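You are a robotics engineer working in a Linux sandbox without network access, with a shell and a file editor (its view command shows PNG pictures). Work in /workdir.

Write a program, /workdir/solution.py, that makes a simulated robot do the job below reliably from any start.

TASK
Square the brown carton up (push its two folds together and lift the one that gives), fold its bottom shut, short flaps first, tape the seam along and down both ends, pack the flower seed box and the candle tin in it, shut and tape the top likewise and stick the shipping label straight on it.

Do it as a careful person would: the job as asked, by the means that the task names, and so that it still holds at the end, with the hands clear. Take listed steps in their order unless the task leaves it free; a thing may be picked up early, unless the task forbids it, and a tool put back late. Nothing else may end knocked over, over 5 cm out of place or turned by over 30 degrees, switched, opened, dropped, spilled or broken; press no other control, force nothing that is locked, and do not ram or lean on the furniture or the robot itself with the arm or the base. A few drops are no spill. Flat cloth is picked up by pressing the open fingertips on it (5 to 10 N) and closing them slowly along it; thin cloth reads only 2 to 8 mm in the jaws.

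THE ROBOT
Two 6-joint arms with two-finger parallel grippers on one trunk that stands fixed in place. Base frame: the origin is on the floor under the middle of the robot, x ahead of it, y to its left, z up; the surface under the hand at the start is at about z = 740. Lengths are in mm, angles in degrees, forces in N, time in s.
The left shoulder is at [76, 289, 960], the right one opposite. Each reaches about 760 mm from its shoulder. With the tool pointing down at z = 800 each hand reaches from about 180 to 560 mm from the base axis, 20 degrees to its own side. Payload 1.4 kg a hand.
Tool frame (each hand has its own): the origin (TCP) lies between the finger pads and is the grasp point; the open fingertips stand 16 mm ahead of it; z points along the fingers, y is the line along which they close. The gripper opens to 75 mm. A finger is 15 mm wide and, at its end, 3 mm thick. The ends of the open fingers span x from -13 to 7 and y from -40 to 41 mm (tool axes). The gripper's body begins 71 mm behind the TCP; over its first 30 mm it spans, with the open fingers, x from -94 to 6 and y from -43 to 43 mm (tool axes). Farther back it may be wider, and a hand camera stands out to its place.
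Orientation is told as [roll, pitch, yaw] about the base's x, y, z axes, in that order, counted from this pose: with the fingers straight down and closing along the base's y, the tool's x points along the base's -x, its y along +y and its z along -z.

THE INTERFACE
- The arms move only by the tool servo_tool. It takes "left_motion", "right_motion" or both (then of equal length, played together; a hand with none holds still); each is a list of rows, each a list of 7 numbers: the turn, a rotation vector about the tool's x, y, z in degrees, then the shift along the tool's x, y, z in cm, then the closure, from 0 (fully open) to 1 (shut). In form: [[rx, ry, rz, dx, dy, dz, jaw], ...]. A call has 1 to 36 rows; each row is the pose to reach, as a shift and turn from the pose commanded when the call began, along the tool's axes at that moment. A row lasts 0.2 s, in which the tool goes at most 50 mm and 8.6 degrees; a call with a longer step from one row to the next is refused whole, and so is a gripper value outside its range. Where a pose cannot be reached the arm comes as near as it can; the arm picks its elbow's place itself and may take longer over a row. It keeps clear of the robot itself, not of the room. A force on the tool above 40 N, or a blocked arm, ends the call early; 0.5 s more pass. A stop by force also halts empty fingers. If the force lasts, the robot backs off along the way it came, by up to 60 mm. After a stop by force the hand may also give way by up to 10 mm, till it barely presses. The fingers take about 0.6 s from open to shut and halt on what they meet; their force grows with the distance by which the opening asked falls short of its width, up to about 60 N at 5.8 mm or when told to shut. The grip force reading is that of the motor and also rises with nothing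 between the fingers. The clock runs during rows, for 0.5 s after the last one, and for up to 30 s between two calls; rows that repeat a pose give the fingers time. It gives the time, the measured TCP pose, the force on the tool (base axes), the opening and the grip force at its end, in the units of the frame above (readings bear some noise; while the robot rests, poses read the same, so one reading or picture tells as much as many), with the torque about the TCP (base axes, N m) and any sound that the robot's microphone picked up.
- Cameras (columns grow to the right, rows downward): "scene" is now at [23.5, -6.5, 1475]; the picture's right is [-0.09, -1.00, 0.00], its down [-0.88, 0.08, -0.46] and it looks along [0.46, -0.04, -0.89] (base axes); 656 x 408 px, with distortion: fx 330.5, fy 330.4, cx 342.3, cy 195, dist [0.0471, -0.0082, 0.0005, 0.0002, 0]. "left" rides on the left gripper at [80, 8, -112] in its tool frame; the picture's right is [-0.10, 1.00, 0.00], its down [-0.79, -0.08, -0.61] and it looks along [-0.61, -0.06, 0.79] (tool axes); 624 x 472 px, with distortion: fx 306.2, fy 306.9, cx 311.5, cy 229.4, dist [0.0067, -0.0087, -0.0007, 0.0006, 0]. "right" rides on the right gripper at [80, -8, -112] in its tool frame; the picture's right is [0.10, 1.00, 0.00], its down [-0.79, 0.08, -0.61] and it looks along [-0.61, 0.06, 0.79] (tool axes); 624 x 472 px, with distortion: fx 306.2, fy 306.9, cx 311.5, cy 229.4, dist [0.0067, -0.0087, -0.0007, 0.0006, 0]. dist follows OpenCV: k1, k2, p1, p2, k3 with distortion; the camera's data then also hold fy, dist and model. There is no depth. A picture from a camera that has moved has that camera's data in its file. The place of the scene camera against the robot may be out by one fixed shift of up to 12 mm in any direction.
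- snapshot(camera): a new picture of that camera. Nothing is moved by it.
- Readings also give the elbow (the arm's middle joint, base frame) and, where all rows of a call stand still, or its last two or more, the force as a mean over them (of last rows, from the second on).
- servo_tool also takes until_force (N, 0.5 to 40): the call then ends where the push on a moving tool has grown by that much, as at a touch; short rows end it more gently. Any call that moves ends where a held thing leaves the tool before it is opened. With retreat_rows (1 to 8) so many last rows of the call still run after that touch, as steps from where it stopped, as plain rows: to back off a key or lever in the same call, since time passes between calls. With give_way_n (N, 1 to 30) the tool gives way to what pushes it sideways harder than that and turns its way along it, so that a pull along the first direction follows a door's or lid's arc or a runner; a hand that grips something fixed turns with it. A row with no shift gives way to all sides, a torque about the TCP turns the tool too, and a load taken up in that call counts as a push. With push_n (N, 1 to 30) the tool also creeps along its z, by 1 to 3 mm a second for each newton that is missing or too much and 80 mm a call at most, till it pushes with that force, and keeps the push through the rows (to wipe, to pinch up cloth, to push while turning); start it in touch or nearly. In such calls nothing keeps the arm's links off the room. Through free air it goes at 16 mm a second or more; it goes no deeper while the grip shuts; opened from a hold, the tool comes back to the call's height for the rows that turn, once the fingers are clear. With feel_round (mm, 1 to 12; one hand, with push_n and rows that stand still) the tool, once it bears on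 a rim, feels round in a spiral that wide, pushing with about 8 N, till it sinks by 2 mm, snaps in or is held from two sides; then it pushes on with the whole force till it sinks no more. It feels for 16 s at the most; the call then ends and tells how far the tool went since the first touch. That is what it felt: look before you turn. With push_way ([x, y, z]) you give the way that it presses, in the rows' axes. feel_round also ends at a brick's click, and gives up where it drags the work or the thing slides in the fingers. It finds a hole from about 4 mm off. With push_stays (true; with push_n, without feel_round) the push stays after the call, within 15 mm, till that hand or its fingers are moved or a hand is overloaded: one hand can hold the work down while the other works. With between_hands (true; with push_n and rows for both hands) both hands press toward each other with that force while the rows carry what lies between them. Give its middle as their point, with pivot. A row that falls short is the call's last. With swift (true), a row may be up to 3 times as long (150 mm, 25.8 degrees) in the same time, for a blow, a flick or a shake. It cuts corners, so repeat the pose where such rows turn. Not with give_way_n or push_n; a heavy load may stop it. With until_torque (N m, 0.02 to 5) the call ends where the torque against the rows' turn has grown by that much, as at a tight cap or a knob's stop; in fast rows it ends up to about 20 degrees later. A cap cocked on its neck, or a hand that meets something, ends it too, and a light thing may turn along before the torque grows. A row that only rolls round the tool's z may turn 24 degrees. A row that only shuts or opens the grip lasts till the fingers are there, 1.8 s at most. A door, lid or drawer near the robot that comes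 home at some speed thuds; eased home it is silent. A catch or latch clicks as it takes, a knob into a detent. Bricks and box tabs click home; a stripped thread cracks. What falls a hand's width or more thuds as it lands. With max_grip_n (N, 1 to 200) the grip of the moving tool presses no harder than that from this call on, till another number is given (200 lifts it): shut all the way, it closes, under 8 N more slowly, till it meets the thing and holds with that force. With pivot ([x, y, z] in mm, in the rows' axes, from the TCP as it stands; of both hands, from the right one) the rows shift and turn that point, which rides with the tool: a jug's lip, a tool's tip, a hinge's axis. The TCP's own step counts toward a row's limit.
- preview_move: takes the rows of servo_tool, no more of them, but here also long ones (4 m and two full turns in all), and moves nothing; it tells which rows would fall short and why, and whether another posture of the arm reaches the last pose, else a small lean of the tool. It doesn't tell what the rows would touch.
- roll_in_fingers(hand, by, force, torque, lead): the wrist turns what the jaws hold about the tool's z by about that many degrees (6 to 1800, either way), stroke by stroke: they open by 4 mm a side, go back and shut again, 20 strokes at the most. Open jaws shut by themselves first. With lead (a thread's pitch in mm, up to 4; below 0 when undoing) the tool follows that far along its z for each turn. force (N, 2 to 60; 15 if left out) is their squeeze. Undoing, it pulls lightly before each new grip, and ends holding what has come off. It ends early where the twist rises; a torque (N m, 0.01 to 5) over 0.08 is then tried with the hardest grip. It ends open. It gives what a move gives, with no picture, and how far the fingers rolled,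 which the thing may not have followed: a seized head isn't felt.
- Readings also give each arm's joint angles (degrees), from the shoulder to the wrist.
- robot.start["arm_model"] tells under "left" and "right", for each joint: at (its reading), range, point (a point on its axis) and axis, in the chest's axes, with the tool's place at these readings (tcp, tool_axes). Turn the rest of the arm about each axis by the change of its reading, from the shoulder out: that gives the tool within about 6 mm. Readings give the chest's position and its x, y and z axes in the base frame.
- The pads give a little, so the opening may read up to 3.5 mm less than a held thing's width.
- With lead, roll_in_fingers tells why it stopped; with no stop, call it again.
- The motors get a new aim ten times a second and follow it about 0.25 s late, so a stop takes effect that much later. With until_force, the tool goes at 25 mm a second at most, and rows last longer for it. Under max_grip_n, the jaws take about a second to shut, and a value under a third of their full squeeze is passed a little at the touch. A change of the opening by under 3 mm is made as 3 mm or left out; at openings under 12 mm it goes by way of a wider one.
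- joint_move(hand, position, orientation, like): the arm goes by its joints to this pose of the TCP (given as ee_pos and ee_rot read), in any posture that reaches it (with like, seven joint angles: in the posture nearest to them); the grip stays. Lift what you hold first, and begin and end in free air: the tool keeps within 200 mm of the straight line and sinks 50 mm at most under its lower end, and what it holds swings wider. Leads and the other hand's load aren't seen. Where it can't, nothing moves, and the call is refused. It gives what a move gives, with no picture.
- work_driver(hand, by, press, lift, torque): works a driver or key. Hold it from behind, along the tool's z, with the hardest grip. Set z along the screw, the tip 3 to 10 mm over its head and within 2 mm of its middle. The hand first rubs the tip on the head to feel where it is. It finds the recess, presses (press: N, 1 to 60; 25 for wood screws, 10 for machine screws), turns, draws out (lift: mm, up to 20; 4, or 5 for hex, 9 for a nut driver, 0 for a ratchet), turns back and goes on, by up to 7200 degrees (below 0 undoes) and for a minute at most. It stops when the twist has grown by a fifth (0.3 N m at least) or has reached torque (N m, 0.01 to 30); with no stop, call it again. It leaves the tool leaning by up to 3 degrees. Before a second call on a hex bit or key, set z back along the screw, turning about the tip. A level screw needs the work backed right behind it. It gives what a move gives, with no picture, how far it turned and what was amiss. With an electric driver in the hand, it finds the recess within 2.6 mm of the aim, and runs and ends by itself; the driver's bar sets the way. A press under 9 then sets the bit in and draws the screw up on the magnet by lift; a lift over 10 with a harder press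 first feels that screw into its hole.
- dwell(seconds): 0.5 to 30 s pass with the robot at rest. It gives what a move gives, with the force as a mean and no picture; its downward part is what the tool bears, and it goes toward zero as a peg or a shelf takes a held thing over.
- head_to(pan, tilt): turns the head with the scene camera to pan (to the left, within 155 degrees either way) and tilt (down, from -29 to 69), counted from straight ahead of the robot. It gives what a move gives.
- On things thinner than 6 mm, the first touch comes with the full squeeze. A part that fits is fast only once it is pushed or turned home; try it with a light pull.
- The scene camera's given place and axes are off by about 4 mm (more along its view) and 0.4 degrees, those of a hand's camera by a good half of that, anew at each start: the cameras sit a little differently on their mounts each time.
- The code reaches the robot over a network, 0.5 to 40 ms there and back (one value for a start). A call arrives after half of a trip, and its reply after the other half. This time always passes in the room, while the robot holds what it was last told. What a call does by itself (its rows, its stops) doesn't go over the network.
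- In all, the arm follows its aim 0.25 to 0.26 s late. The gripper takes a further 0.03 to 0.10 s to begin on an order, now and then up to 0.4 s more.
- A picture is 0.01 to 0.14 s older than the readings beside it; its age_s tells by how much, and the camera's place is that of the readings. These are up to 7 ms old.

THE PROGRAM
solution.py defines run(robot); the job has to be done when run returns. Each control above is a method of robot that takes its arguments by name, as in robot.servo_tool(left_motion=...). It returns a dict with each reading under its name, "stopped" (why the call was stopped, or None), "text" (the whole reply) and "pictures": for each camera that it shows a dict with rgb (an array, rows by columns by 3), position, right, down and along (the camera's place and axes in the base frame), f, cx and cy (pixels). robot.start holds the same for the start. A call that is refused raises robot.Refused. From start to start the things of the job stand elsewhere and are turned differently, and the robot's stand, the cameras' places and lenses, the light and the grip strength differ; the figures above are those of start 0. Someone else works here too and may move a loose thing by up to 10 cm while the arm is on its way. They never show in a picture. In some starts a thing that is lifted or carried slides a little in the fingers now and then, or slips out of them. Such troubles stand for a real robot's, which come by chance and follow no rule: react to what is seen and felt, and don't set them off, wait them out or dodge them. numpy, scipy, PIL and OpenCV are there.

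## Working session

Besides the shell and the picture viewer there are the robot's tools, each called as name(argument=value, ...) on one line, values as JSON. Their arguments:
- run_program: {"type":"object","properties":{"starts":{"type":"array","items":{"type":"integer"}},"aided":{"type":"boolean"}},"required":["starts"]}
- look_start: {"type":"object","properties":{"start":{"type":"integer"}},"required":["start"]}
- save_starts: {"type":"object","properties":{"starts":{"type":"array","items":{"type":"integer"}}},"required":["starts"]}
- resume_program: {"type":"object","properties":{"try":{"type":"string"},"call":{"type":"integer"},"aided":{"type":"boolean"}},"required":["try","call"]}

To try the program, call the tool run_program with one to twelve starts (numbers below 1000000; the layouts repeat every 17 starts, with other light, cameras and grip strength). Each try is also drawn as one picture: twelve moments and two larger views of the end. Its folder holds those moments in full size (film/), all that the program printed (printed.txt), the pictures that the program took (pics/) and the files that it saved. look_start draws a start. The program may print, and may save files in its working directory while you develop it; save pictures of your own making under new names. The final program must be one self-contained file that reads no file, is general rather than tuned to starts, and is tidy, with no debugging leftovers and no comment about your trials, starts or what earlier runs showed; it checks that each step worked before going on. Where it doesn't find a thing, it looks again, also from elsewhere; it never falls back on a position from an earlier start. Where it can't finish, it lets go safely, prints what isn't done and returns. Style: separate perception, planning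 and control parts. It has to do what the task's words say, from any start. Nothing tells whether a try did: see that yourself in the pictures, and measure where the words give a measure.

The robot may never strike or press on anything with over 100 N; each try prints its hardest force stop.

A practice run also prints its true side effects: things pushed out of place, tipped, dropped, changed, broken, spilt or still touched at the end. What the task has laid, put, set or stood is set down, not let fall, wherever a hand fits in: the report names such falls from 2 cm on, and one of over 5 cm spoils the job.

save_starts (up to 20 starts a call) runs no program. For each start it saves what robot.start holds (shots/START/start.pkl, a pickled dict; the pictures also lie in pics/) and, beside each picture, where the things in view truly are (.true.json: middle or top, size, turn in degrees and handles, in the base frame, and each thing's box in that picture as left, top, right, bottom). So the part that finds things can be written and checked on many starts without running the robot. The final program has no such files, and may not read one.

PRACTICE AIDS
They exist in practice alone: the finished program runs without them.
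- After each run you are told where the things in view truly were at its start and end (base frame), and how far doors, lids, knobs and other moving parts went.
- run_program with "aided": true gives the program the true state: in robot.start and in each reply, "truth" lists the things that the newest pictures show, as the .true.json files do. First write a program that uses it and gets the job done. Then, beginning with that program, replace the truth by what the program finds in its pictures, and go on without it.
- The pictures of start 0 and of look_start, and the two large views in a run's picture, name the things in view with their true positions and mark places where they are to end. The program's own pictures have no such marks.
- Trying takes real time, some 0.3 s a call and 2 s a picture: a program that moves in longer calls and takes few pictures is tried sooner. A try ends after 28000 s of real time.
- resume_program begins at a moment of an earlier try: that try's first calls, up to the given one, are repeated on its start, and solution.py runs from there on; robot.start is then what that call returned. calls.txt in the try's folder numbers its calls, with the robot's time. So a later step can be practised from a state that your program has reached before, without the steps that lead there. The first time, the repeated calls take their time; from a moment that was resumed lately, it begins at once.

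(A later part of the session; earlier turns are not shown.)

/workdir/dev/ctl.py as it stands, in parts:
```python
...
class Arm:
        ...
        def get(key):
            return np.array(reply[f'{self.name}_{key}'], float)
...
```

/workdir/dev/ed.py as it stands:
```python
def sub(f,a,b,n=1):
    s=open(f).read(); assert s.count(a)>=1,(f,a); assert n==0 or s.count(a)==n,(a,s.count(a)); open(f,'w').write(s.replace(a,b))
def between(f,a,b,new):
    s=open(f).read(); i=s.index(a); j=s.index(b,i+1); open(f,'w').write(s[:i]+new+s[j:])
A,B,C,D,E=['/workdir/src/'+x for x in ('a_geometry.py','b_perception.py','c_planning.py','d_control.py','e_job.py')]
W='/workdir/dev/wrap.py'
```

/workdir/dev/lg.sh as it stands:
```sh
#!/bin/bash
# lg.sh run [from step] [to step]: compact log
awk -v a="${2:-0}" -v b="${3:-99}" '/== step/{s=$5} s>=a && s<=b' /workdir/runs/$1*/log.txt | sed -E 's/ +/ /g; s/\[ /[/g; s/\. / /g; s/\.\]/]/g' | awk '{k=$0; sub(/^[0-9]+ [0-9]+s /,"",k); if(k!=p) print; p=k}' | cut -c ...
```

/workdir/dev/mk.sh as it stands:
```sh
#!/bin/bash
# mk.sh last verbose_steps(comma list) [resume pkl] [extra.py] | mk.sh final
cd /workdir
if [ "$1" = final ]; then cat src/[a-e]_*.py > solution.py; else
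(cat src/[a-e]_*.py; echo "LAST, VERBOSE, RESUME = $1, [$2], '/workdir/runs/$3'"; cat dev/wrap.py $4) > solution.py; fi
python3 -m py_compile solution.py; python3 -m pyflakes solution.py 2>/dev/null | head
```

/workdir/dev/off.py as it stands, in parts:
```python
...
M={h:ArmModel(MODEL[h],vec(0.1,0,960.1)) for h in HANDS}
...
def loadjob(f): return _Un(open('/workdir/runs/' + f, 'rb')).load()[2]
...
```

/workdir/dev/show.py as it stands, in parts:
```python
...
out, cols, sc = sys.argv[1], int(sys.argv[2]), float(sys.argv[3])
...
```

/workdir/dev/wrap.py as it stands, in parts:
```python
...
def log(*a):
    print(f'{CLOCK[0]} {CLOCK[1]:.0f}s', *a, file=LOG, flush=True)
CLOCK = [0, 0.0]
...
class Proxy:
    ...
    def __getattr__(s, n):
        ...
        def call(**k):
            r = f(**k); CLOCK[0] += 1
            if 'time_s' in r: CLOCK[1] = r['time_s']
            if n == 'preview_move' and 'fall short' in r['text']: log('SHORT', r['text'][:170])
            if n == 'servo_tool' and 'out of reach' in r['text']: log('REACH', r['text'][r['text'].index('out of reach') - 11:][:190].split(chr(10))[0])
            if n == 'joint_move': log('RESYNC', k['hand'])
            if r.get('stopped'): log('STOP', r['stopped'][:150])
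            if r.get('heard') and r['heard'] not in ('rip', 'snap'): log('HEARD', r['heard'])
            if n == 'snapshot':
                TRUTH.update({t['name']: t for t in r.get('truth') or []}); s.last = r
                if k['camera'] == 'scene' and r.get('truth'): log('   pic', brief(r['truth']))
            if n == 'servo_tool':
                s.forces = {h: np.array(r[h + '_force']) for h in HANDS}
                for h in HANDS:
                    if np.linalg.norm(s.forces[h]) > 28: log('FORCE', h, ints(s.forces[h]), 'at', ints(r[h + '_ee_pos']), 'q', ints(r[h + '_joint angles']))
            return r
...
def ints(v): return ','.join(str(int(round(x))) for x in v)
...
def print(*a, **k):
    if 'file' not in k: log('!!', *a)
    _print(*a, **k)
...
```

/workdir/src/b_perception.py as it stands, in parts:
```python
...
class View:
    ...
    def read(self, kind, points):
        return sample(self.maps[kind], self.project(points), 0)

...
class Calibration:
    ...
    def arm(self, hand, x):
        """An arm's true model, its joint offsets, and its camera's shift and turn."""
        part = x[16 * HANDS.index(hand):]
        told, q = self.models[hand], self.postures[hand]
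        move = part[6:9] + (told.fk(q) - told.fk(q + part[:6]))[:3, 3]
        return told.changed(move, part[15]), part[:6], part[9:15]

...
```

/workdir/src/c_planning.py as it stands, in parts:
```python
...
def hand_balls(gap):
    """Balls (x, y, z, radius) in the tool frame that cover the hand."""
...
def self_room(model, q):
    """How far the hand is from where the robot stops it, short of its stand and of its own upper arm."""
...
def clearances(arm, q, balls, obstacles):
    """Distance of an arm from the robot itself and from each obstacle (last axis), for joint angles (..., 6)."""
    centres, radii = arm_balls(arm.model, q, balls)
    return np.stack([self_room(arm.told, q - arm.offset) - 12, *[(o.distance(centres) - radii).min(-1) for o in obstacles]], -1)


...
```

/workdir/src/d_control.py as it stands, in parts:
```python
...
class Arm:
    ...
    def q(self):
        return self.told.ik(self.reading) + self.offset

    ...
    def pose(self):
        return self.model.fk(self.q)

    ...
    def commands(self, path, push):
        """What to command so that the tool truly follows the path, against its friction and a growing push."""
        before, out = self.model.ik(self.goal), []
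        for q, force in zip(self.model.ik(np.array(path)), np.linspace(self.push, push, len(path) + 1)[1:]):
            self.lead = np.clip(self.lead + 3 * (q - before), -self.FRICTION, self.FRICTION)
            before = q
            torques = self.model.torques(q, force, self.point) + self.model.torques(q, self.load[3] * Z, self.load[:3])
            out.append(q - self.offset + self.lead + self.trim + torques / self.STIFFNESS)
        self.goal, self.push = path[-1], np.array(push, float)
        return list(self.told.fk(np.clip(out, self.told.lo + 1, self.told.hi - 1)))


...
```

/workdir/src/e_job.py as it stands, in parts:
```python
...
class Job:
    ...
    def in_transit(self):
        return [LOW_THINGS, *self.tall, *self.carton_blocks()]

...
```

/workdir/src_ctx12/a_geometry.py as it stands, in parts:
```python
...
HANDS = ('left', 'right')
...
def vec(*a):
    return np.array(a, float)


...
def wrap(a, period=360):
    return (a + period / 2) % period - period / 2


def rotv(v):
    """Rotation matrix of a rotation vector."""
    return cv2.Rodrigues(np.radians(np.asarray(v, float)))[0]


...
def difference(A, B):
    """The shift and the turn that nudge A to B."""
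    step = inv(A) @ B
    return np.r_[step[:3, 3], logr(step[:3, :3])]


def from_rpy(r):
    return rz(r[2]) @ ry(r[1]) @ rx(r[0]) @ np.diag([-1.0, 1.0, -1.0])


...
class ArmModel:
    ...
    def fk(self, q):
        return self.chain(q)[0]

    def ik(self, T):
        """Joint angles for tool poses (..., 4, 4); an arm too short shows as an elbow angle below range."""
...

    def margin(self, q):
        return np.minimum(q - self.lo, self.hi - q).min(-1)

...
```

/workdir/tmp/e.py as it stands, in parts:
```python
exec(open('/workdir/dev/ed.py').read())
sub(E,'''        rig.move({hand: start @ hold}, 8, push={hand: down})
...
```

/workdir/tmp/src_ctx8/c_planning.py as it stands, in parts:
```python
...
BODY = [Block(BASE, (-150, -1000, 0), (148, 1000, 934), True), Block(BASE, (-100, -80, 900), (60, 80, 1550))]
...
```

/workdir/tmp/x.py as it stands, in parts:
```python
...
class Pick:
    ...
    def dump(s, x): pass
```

```bash
cd /workdir && dev/lg.sh 103_start82 2 4; sed -n 70,90p runs/103_start82/calls.txt | cut -c1-200; ls runs/103_start82/pics | head -80 | tr '\n' ' '; cat dev/off.py
```

```text
55 69s == step 2 plan the places
55 69s find carton [544 -337.2 -114.9] [] q0.94
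55 69s find shipping label [656.6 20.4 -4.3] [] q0.92
55 69s find tape gun [597.1 -637 1.6] [] q0.72
55 69s find flower seed box [500.9 67.8 129.9] [] q0.88
55 69s find candle tin [422.2 -82.1 8.1] [] q0.78
55 69s plan_places [[425, -115, -90], [400, -125, -90], [430, -130, 0], [385, -70, -90], [430, -110, 12]]
55 69s == step 3 set the flower seed box aside
55 69s find flower seed box [500.9 67.8 129.9] [] q0.88
55 69s best_grip left flower seed box 10.5
55 69s best_grip right flower seed box 6.1
57 94s held_up -3,1,-2
65 97s refit q0.85 d7
65 97s approach left flower seed box [500.9 62.2 128.8]
77 106s grip left 41.2
81 115s STOP stopped in row 25 (left hand): the arm was blocked; the commanded pose is now the measured one
82 116s RESYNC left
82 116s !! trouble: stopped in row 25 (left hand): the arm was blocked
88 124s held_up 2,0,3
104 135s held_up 1,0,-1
105 135s find flower seed box [355.3 225 -179.7] [] q0.85
105 135s best_grip left flower seed box 15.3
105 135s == step 4 set the candle tin aside
105 135s find candle tin [422.7 -81.7 3.5] [] q0.78
105 135s best_grip left candle tin 14.5
105 135s best_grip right candle tin 16.0
107 140s held_up 0,0,-7
115 143s refit q0.84 d11
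115 143s approach left candle tin [426.3 -83.9 3.5]
125 151s grip left 54.1
131 163s held_up 5,-1,7
147 176s held_up 0,0,-3
148 176s find candle tin [543.8 166.3 2.7] [] q0.82
148 176s best_grip left candle tin 11.3
70 99.9 s dwell
71 99.9 s snapshot
72 100.0 s preview_move
73 101.1 s servo_tool
74 101.1 s preview_move
75 102.0 s servo_tool
76 102.0 s preview_move
77 106.1 s servo_tool
78 106.1 s preview_move
79 108.0 s servo_tool
80 109.0 s preview_move
81 115.1 s servo_tool
82 116.1 s joint_move
83 116.1 s preview_move
84 117.4 s servo_tool
85 117.4 s preview_move
86 119.1 s servo_tool
87 119.6 s preview_move
88 124.5 s servo_tool
89 124.5 s preview_move
90 126.0 s servo_tool
000_left.json 000_left.png 000_right.json 000_right.png 000_scene.json 000_scene.png 007_scene.json 007_scene.png 013_left.json 013_left.png 018_left.json 018_left.png 024_left.json 024_left.png 030_left.json 030_left.png 036_left.json 036_left.png 044_right.json 044_right.png 048_right.json 048_right.png 053_right.json 053_right.png 058_right.json 058_right.png 063_right.json 063_right.png 066_scene.json 066_scene.png 078_left.json 078_left.png 084_left.json 084_left.png 1068_scene.json 1068_scene.png 1075_scene.json 1075_scene.png 1162_scene.json 1162_scene.png 1172_right.json 1172_right.png 1178_right.json 1178_right.png 1205_scene.json 1205_scene.png 1206_scene.json 1206_scene.png 123_scene.json 123_scene.png 1336_scene.json 1336_scene.png 1344_right.json 1344_right.png 1346_right.json 1346_right.png 134_left.json 134_left.png 1365_scene.json 1365_scene.png 1370_scene.json 1370_scene.png 138_left.json 138_left.png 1443_scene.json 1443_scene.png 170_scene.json 170_scene.png 177_scene.json 177_scene.png 189_scene.json 189_scene.png 203_scene.json 203_scene.png 217_scene.json 217_scene.png 221_left.json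 221_left.png 225_left.json 225_left.png import pickle, json, glob, sys, os, time
for f in sorted(glob.glob('/workdir/src/[a-e]_*.py')): exec(compile(open(f).read(), f, 'exec'))
exec(open('/workdir/dev/model.py').read())
np.set_printoptions(precision=1,suppress=True,linewidth=170)
M={h:ArmModel(MODEL[h],vec(0.1,0,960.1)) for h in HANDS}
_b=open('/workdir/dev/base.py').read(); exec(_b[_b.index('def loadpic'):])
def draw(v,items,zoom=1,box=None):
    im=cv2.resize(v.rgb,None,fx=zoom,fy=zoom,interpolation=cv2.INTER_CUBIC)
    for layers,frame in items:
        for kind,solids in layers.items():
            m=np.zeros(im.shape[:2],np.uint8)
            for s in solids: cv2.fillConvexPoly(m,cv2.convexHull((((v.project(apply(frame,s))+.5)*zoom-.5)*16).astype(np.int32)),1,shift=4)
            im[(m-cv2.erode(m,np.ones((3,3),np.uint8),borderValue=1))>0]=dict(card=(255,0,0),thing=(0,0,255),green=(255,255,0)).get(kind,(255,0,255))
    if box is not None: im=im[int(box[1]*zoom):int(box[3]*zoom),int(box[0]*zoom):int(box[2]*zoom)]
    return im.copy()
def crop(v,layers,frame,size=330,pad=12):
    p=v.project(apply(frame,np.vstack([s for ss in layers.values() for s in ss]))); c=(p.min(0)+p.max(0))/2; r=np.ptp(p,axis=0).max()/2+pad
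    lo=np.maximum(c-r,0); return draw(v,[(layers,frame)],size/2/r,(*lo,*(lo+2*r)))
class _Un(pickle.Unpickler):
    def persistent_load(s, n): return None if n in ('robot', 'None') else globals()[n]
def loadjob(f): return _Un(open('/workdir/runs/' + f, 'rb')).load()[2]
def sceneview(job, f):
    v = View(loadpic('/workdir/runs/' + f), 'scene'); v.T = job.rig.calibration.camera(v); return v
def calviews(run):
    """batches of (views, true flat carton frame) of a run"""
    import re
    job = loadjob(run + '/state0.pkl'); d = f'/workdir/runs/{run}/pics/'
    mount = {h: inv(job.rig.arm[h].reading) @ View(loadpic(d + f'000_{h}.png'), h).told for h in HANDS}
    fs = sorted(glob.glob(d + '*.png'), key=lambda f: int(os.path.basename(f).split('_')[0]))[3:]
    kinds = ''.join(os.path.basename(f).split('_')[1][0] for f in fs); out = []
    truths = []
    for l in open(f'/workdir/runs/{run}/log.txt'):
        m = re.search(r'c\[(-?\d+), (-?\d+), \d+\] y(-?\d+)', l)
        if m: last = [float(x) for x in m.groups()]
        if ' add ' in l: truths.append(last)
    for m, t in zip(re.finditer('l{3,}r{3,}s', kinds), truths):
        vs = []
        for f in fs[m.start():m.end()]:
            n = os.path.basename(f)[:-4].split('_')[1]; v = View(loadpic(f), n)
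            if n != 'scene': v.tool = v.told @ inv(mount[n])
            vs.append(v)
        out.append((vs[-1:] + vs[:-1], on_table(*t)))
    return job, out
def picat(run, call):
    """file of the last picture taken up to that call"""
    n = sum(1 for l in open(f'/workdir/runs/{run}/calls.txt') if l.split()[0].isdigit() and int(l.split()[0]) <= call and 'snapshot' in l)
    fs = sorted(glob.glob(f'/workdir/runs/{run}/pics/*.png'), key=lambda f: int(os.path.basename(f).split('_')[0]))
    total = sum('snapshot' in l for l in open(f'/workdir/runs/{run}/calls.txt'))
    return fs[len(fs) - 1 - (total - n)][len('/workdir/runs/'):]
def handview(job, run, call):
    f = picat(run, call); n = os.path.basename(f)[:-4].split('_')[1]; v = View(loadpic('/workdir/runs/' + f), n)
    if n != 'scene':
        j0 = loadjob(run + '/state0.pkl')
        v.tool = v.told @ inv(inv(j0.rig.arm[n].reading) @ View(loadpic(f'/workdir/runs/{run}/pics/000_{n}.png'), n).told)
    v.T = job.rig.calibration.camera(v); return v
```

```bash
cd /workdir && python3 - <<'E'
import re
s=open('dev/wrap.py').read()
s=s.replace("if r.get('stopped'): log('STOP', r['stopped'][:150])","""if r.get('stopped'):
                log('STOP', r['stopped'][:150], *[(h, ints(r[h + '_ee_pos']), ints(r[h + '_ee_rot']), 'F', ints(r[h + '_force']), 'q', ints(r[h + '_joint angles'])) for h in HANDS if h + '_motion' in k])
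                if 'blocked' in r['stopped']: pickle.dump((k, {x: r[x] for x in r if x != 'pictures'}, s.before), open(f'blocked{CLOCK[0]}.pkl', 'wb'))
            if 'left_ee_pos' in r: s.before = {x: r[x] for x in r if x != 'pictures'}""")
open('dev/wrap.py','w').write(s)
E
dev/mk.sh 4 3 103_start82/state3.pkl
```

```text
(no output)
```

resume_program(try="103_start82", call=55)

```text
start 82: the program ran to its end; ended at 119 s after 58 calls; force stops 0; side effects: none; picture: runs/104_start82/film.png
truly, at the start (base frame, mm): flower seed box middle [502.0, 65.0, 760.0], turned -51.0 degrees; brown carton inside top [506.0, -318.0, 818.0], turned -115.0 degrees; candle tin middle [425.0, -84.0, 761.0], turned -43.0 degrees; shipping label middle [657.0, 19.0, 815.0], turned -95.0 degrees; brown carton front bottom flap middle [466.0, -300.0, 742.0], turned to 0.0 degrees (shut 90.0, open 0.0); brown carton back bottom flap middle [404.0, -436.0, 751.0], turned to 0.0 degrees (shut 90.0, open 0.0); brown carton left bottom flap middle [484.0, -270.0, 748.0], turned to 0.0 degrees (shut 90.0, open 0.0); spare tape roll middle [485.0, 255.0, 764.0], turned -90.0 degrees; brown carton back wall middle [484.0, -473.0, 751.0], turned to 178.0 degrees (shut 90.0, open 0.0); brown carton left wall middle [561.0, -305.0, 748.0], turned to 2.0 degrees (shut 90.0, open 0.0)
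truly, at the end (base frame, mm): brown carton middle [547.0, -337.0, 742.0], turned -115.0 degrees; flower seed box middle [352.0, 220.0, 760.0], turned 1.0 degrees; brown carton inside top [506.0, -318.0, 818.0], turned -115.0 degrees; candle tin middle [425.0, -84.0, 761.0], turned -43.0 degrees; shipping label middle [657.0, 19.0, 815.0], turned -95.0 degrees; brown carton right bottom flap middle [393.0, -470.0, 744.0], turned to -0.0 degrees (shut 90.0, open 0.0); brown carton back bottom flap middle [404.0, -436.0, 751.0], turned to 0.0 degrees (shut 90.0, open 0.0); spare tape roll middle [485.0, 255.0, 764.0], turned -90.0 degrees; brown carton back wall middle [484.0, -473.0, 751.0], turned to 178.0 degrees (shut 90.0, open 0.0); brown carton front bottom flap middle [466.0, -300.0, 742.0], turned to 0.0 degrees (shut 90.0, open 0.0); brown carton back top flap middle [565.0, -510.0, 751.0], turned to 0.0 degrees (shut 90.0, open 0.0)
truly, parts that move: brown carton front bottom flap turns from 90 (shut) to 0 (open) degrees: 0 at the start, 0 to 0 on the way, 0 at the end; brown carton back bottom flap turns from 90 (shut) to 0 (open) degrees: 0 at the start, 0 to 0 on the way, 0 at the end; brown carton left bottom flap turns from 90 (shut) to 0 (open) degrees: 0 at the start, 0 to 0 on the way, 0 at the end; brown carton back wall turns from 90 (shut) to 0 (open) degrees: 178 at the start, 178 to 178 on the way, 178 at the end; brown carton left wall turns from 90 (shut) to 0 (open) degrees: 2 at the start, 2 to 2 on the way, 2 at the end; brown carton back top flap turns from 90 (shut) to 0 (open) degrees: 0 at the start, 0 to 0 on the way, 0 at the end; brown carton left top flap turns from 90 (shut) to 0 (open) degrees: 0 at the start, 0 to 0 on the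 way, 0 at the end; brown carton front top flap turns from 90 (shut) to 0 (open) degrees: 0 at the start, 0 to 0 on the way, 0 at the end
[3:55] trouble: stopped in row 25 (left hand): the arm was blocked
end [113, 119.4]
```

```bash
cd /workdir && grep -A1 -B3 STOP runs/104_start82/log.txt | cut -c1-400; python3 - <<'E'
exec(open('/workdir/dev/off.py').read())
k,r,b=pickle.load(open(glob.glob('/workdir/runs/104_start82/blocked*.pkl')[0],'rb'))
print(r['text'][:900])
job=loadjob('104_start82/state3.pkl'); arm=job.rig.left
T0=pose(b['left_ee_pos'],from_rpy(b['left_ee_rot']))
print(arm.told.lo,arm.told.hi, job.left_edge)
for i,row in enumerate(k['left_motion']):
    T=T0@pose(np.array(row[3:6])*10,rotv(row[:3])); q=arm.told.ik(T)
    print(i+1,T[:3,3].round(),q.round(),round(float(self_room(arm.told,q))), clearances(arm,q,hand_balls(42),[*job.in_transit(),*BODY]).round())
E
```

```text
78 83s play L 519,44,764 lag -4,2,-6 F -2,1,0 |
80 87s grip left 41.6
82 89s play L 514,45,854 lag 1,1,4 F -1,1,0 |
84 96s STOP stopped in row 25 (left hand): the arm was blocked; the commanded pose is now the measured one ('left', '564,187,891', '-3,-13,-2', 'F', '0,1,-1', 'q', '12,76,0,1,89,89,9')
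85 97s RESYNC left
time_s: 95.7
left_ee_pos: [564.0, 187.3, 890.6]
left_ee_rot: [-3.1, -13.2, -2.5]
left_force: [-0.4, 1.1, -1.4]
left_wrist_torque: [0.01, 0.01, 0.01]
left_grip_width: 41.2
left_grip_force: 12.4
left_joint angles: [11.5, 76.5, 0.0, 0.7, 89.3, 89.0, 8.8]
left_elbow: [331.0, 244.8, 1022.2]
right_ee_pos: [200.3, -520.1, 989.7]
right_ee_rot: [-0.1, -4.7, -49.8]
right_force: [-0.2, 0.6, 0.5]
right_wrist_torque: [0.01, -0.01, -0.03]
right_grip_width: 74.9
right_grip_force: 0.1
right_joint angles: [-56.7, 2.8, 0.0, 98.9, 73.6, 89.5, -6.8]
right_elbow: [78.1, -327.0, 1224.0]
left joints allow a turn about the tool's z of: [0.0, 0.0]
chest position: [-0.0, 0.0, 960.0]
chest axes: [[1.0, 0.0, 0.0], [0.0, 1.0, 0.0], [0.0, 0.0, 1.0]]
head pan, tilt: [-14.0, 54.0]
stops so far: 1
stopped in row 25 (left hand): the arm was blocked; the commanded pose is now the measured one
[-148.  -88.    2.  -88.    2. -118.] [173. 118. 175.  88. 178. 118.] 348.0
1 [521.  45. 881.] [ 29.  68.  20.  78.  85. -19.] 118 [112.  39. 296. 267. 112. 237.  86. 181.]
2 [526.  45. 887.] [ 29.  68.  20.  77.  85. -18.] 120 [114.  44. 297. 264. 111. 241.  87. 182.]
3 [531.  45. 893.] [ 28.  67.  21.  75.  85. -17.] 123 [117.  51. 299. 261. 110. 245.  88. 183.]
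4 [538.  45. 900.] [ 28.  66.  21.  74.  85. -16.] 127 [121.  58. 302. 259. 109. 250.  90. 183.]
5 [545.  46. 909.] [ 27.  64.  22.  72.  84. -14.] 132 [126.  67. 304. 256. 107. 257.  92. 184.]
6 [553.  47. 920.] [ 26.  63.  24.  69.  84. -12.] 138 [132.  77. 304. 254. 105. 266.  95. 186.]
7 [562.  48. 932.] [ 25.  60.  26.  66.  84. -10.] 145 [139.  90. 304. 252. 103. 277.  99. 187.]
8 [574.  68. 927.] [ 23.  59.  30.  63.  84. -11.] 156 [150.  84. 304. 241.  98. 292. 101. 190.]
9 [584.  91. 919.] [ 21.  57.  35.  59.  84. -11.] 168 [161.  77. 305. 231.  93. 310. 104. 195.]
10 [593. 117. 911.] [ 18.  55.  41.  55.  85. -12.] 180 [174.  68. 307. 221.  88. 330. 106. 199.]
11 [587. 136. 918.] [17. 51. 46. 54. 86. -8.] 182 [175.  75. 323. 230.  84. 347. 112. 200.]
12 [569. 153. 933.] [16. 46. 52. 55. 89. -4.] 176 [170.  90. 350. 251.  82. 363. 119. 199.]
13 [552. 169. 948.] [16. 41. 57. 56. 92.  1.] 174 [168. 105. 376. 274.  79. 380. 126. 198.]
14 [539. 183. 953.] [15. 37. 63. 55. 93.  4.] 179 [173. 110. 394. 291.  76. 392. 131. 198.]
15 [524. 192. 942.] [13. 33. 71. 51. 91.  6.] 186 [180.  99. 404. 299.  72. 392. 134. 198.]
16 [510. 202. 931.] [11. 30. 78. 48. 90.  8.] 189 [184.  87. 416. 310.  69. 394. 137. 199.]
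17 [494. 210. 921.] [10. 27. 84. 46. 88.  9.] 188 [183.  76. 427. 322.  67. 397. 140. 199.]
18 [475. 211. 909.] [11. 25. 90. 44. 89. 10.] 184 [179.  65. 434. 337.  67. 393. 142. 197.]
19 [456. 212. 900.] [11. 23. 95. 43. 90. 11.] 177 [172.  56. 440. 350.  67. 390. 143. 196.]
20 [440. 213. 891.] [12. 21. 99. 42. 90. 12.] 170 [165.  48. 446. 363.  67. 390. 144. 195.]
21 [426. 215. 884.] [ 12.  20. 103.  41.  91.  12.] 162 [158.  41. 452. 375.  66. 390. 145. 194.]
22 [413. 216. 878.] [ 12.  19. 106.  40.  91.  13.] 156 [151.  35. 457. 385.  66. 391. 146. 193.]
23 [402. 217. 873.] [ 13.  17. 108.  40.  92.  13.] 150 [143.  31. 461. 394.  66. 392. 147. 192.]
24 [393. 219. 869.] [ 13.  17. 111.  39.  92.  13.] 142 [135.  26. 466. 402.  66. 394. 147. 192.]
25 [383. 220. 865.] [ 13.  16. 113.  38.  92.  14.] 134 [126.  22. 470. 409.  66. 396. 141. 191.]
```

```bash
cd /workdir && python3 - <<'E'
exec(open('dev/ed.py').read())
sub(D,"""            out.append(q - self.offset + self.lead + self.trim + torques / self.STIFFNESS)
""","""            out.append(self.told.bent(q - self.offset + self.lead + self.trim + torques / self.STIFFNESS))
""")
sub(A,"""    def margin(self, q):
""","""    def bent(self, q):
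        \"\"\"Nearly the same pose with the elbow kept from going straight, where it may turn over.\"\"\"
        return q + max(24 - q[2], 0) * vec(0, -0.5, 1, -0.5, 0, 0)

    def margin(self, q):
""")
exec(open('/workdir/dev/off.py').read())
m=M['left']; print(m.upper,m.fore,np.degrees(m.crank))
for j in (22,18,14,10):
    q=vec(29,68,j,78,85,-19); print(j, difference(m.fk(q),m.fk(m.bent(q))))
E
for d in runs/103_*; do echo -n "$d: "; grep "tape length" $d/log.txt | awk '{print $5}' | tr '\n' ' '; echo; done
files=""; for d in runs/103_*; do f=$(ls $d/pics/*_scene.png | awk -F/ '{split($NF,a,"_"); print a[1], $0}' | sort -n | tail -1 | cut -d' ' -f2); files="$files $f:250,140,430,290"; done; cat dev/show.py | head -20; python3 dev/show.py tmp/end103.png 4 2 $files
```

```text
263.96652602284655 252.24896175118784 13.761647650368714
22 [ 0.7 -0.3 -0.1  0.   0.  -0. ]
18 [ 1.6 -0.6 -0.5  0.   0.   0. ]
14 [ 1.9 -0.8 -0.9  0.   0.   0. ]
10 [ 1.6 -0.7 -1.4 -0.  -0.  -0. ]
runs/103_start82: 67 -149 67 
runs/103_start84: 67 -149 67 
runs/103_start88: 67 -149 67 
runs/103_start90: 67 -149 67 
runs/103_start91: 67 -153 67 
runs/103_start92: 67 -153 67 
runs/103_start95: 67 -149 67 
runs/103_start98: 67 -149 67 
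#!/usr/bin/env python3
"""show.py out cols scale files... ; hand pictures are turned upright; file:x0,y0,x1,y1 crops"""
import sys, cv2, numpy as np, os
out, cols, sc = sys.argv[1], int(sys.argv[2]), float(sys.argv[3])
ims = []
for f in sys.argv[4:]:
    crop = None
    if ':' in f:
        f, c = f.split(':'); crop = list(map(int, c.split(',')))
    im = cv2.imread(f)
    if ('_left' in f or '_right' in f) and not os.environ.get('RAW'): im = im[::-1, ::-1].copy()
    if crop: im = im[crop[1]:crop[3], crop[0]:crop[2]]
    im = cv2.resize(im, None, fx=sc, fy=sc, interpolation=cv2.INTER_CUBIC if sc > 1 else cv2.INTER_AREA)
    cv2.putText(im, os.path.basename(f)[:-4], (3, 14), 0, 0.5, (0, 255, 255), 1)
    ims.append(im)
h = max(i.shape[0] for i in ims); w = max(i.shape[1] for i in ims)
ims = [cv2.copyMakeBorder(i, 0, h - i.shape[0], 0, w - i.shape[1], 0) for i in ims]
while len(ims) % cols: ims.append(np.zeros_like(ims[0]))
cv2.imwrite(out, np.vstack([np.hstack(ims[i:i + cols]) for i in range(0, len(ims), cols)]))
```

View /workdir/tmp/end103.png

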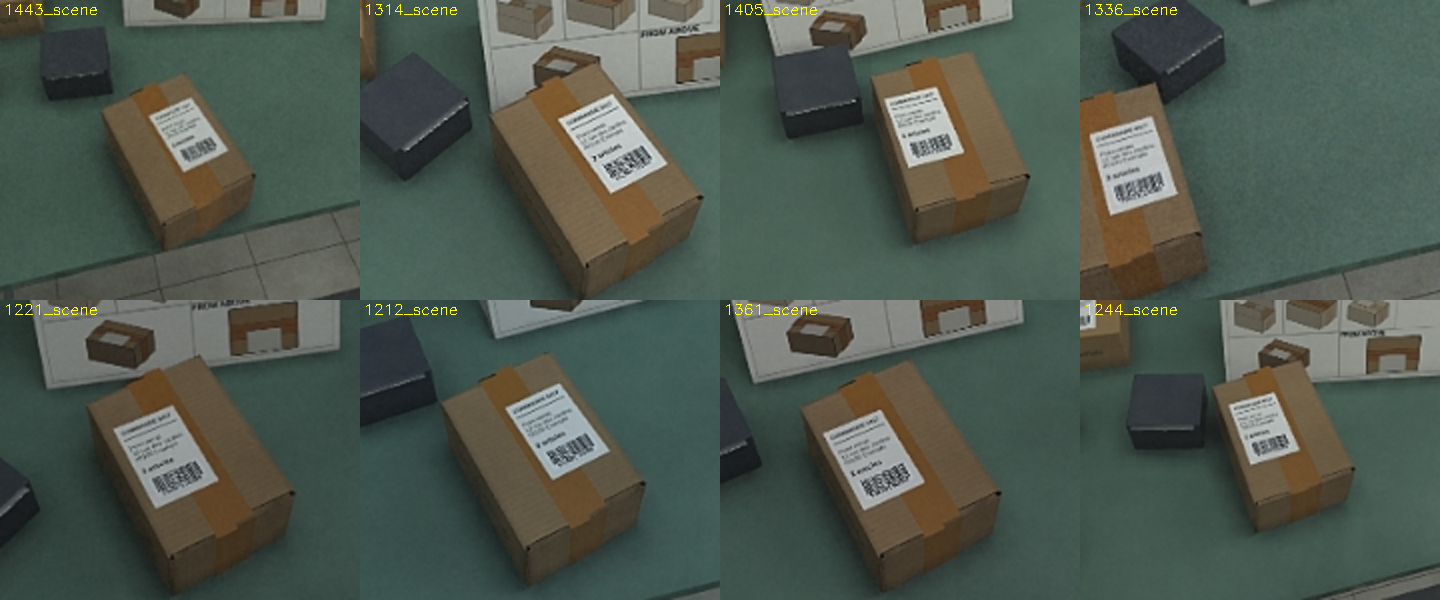

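```bash
cd /workdir && dev/mk.sh 17 "" && df -h /workdir | tail -1
```

```text
/dev/vda        252G  4.1G   78G   5% /
```

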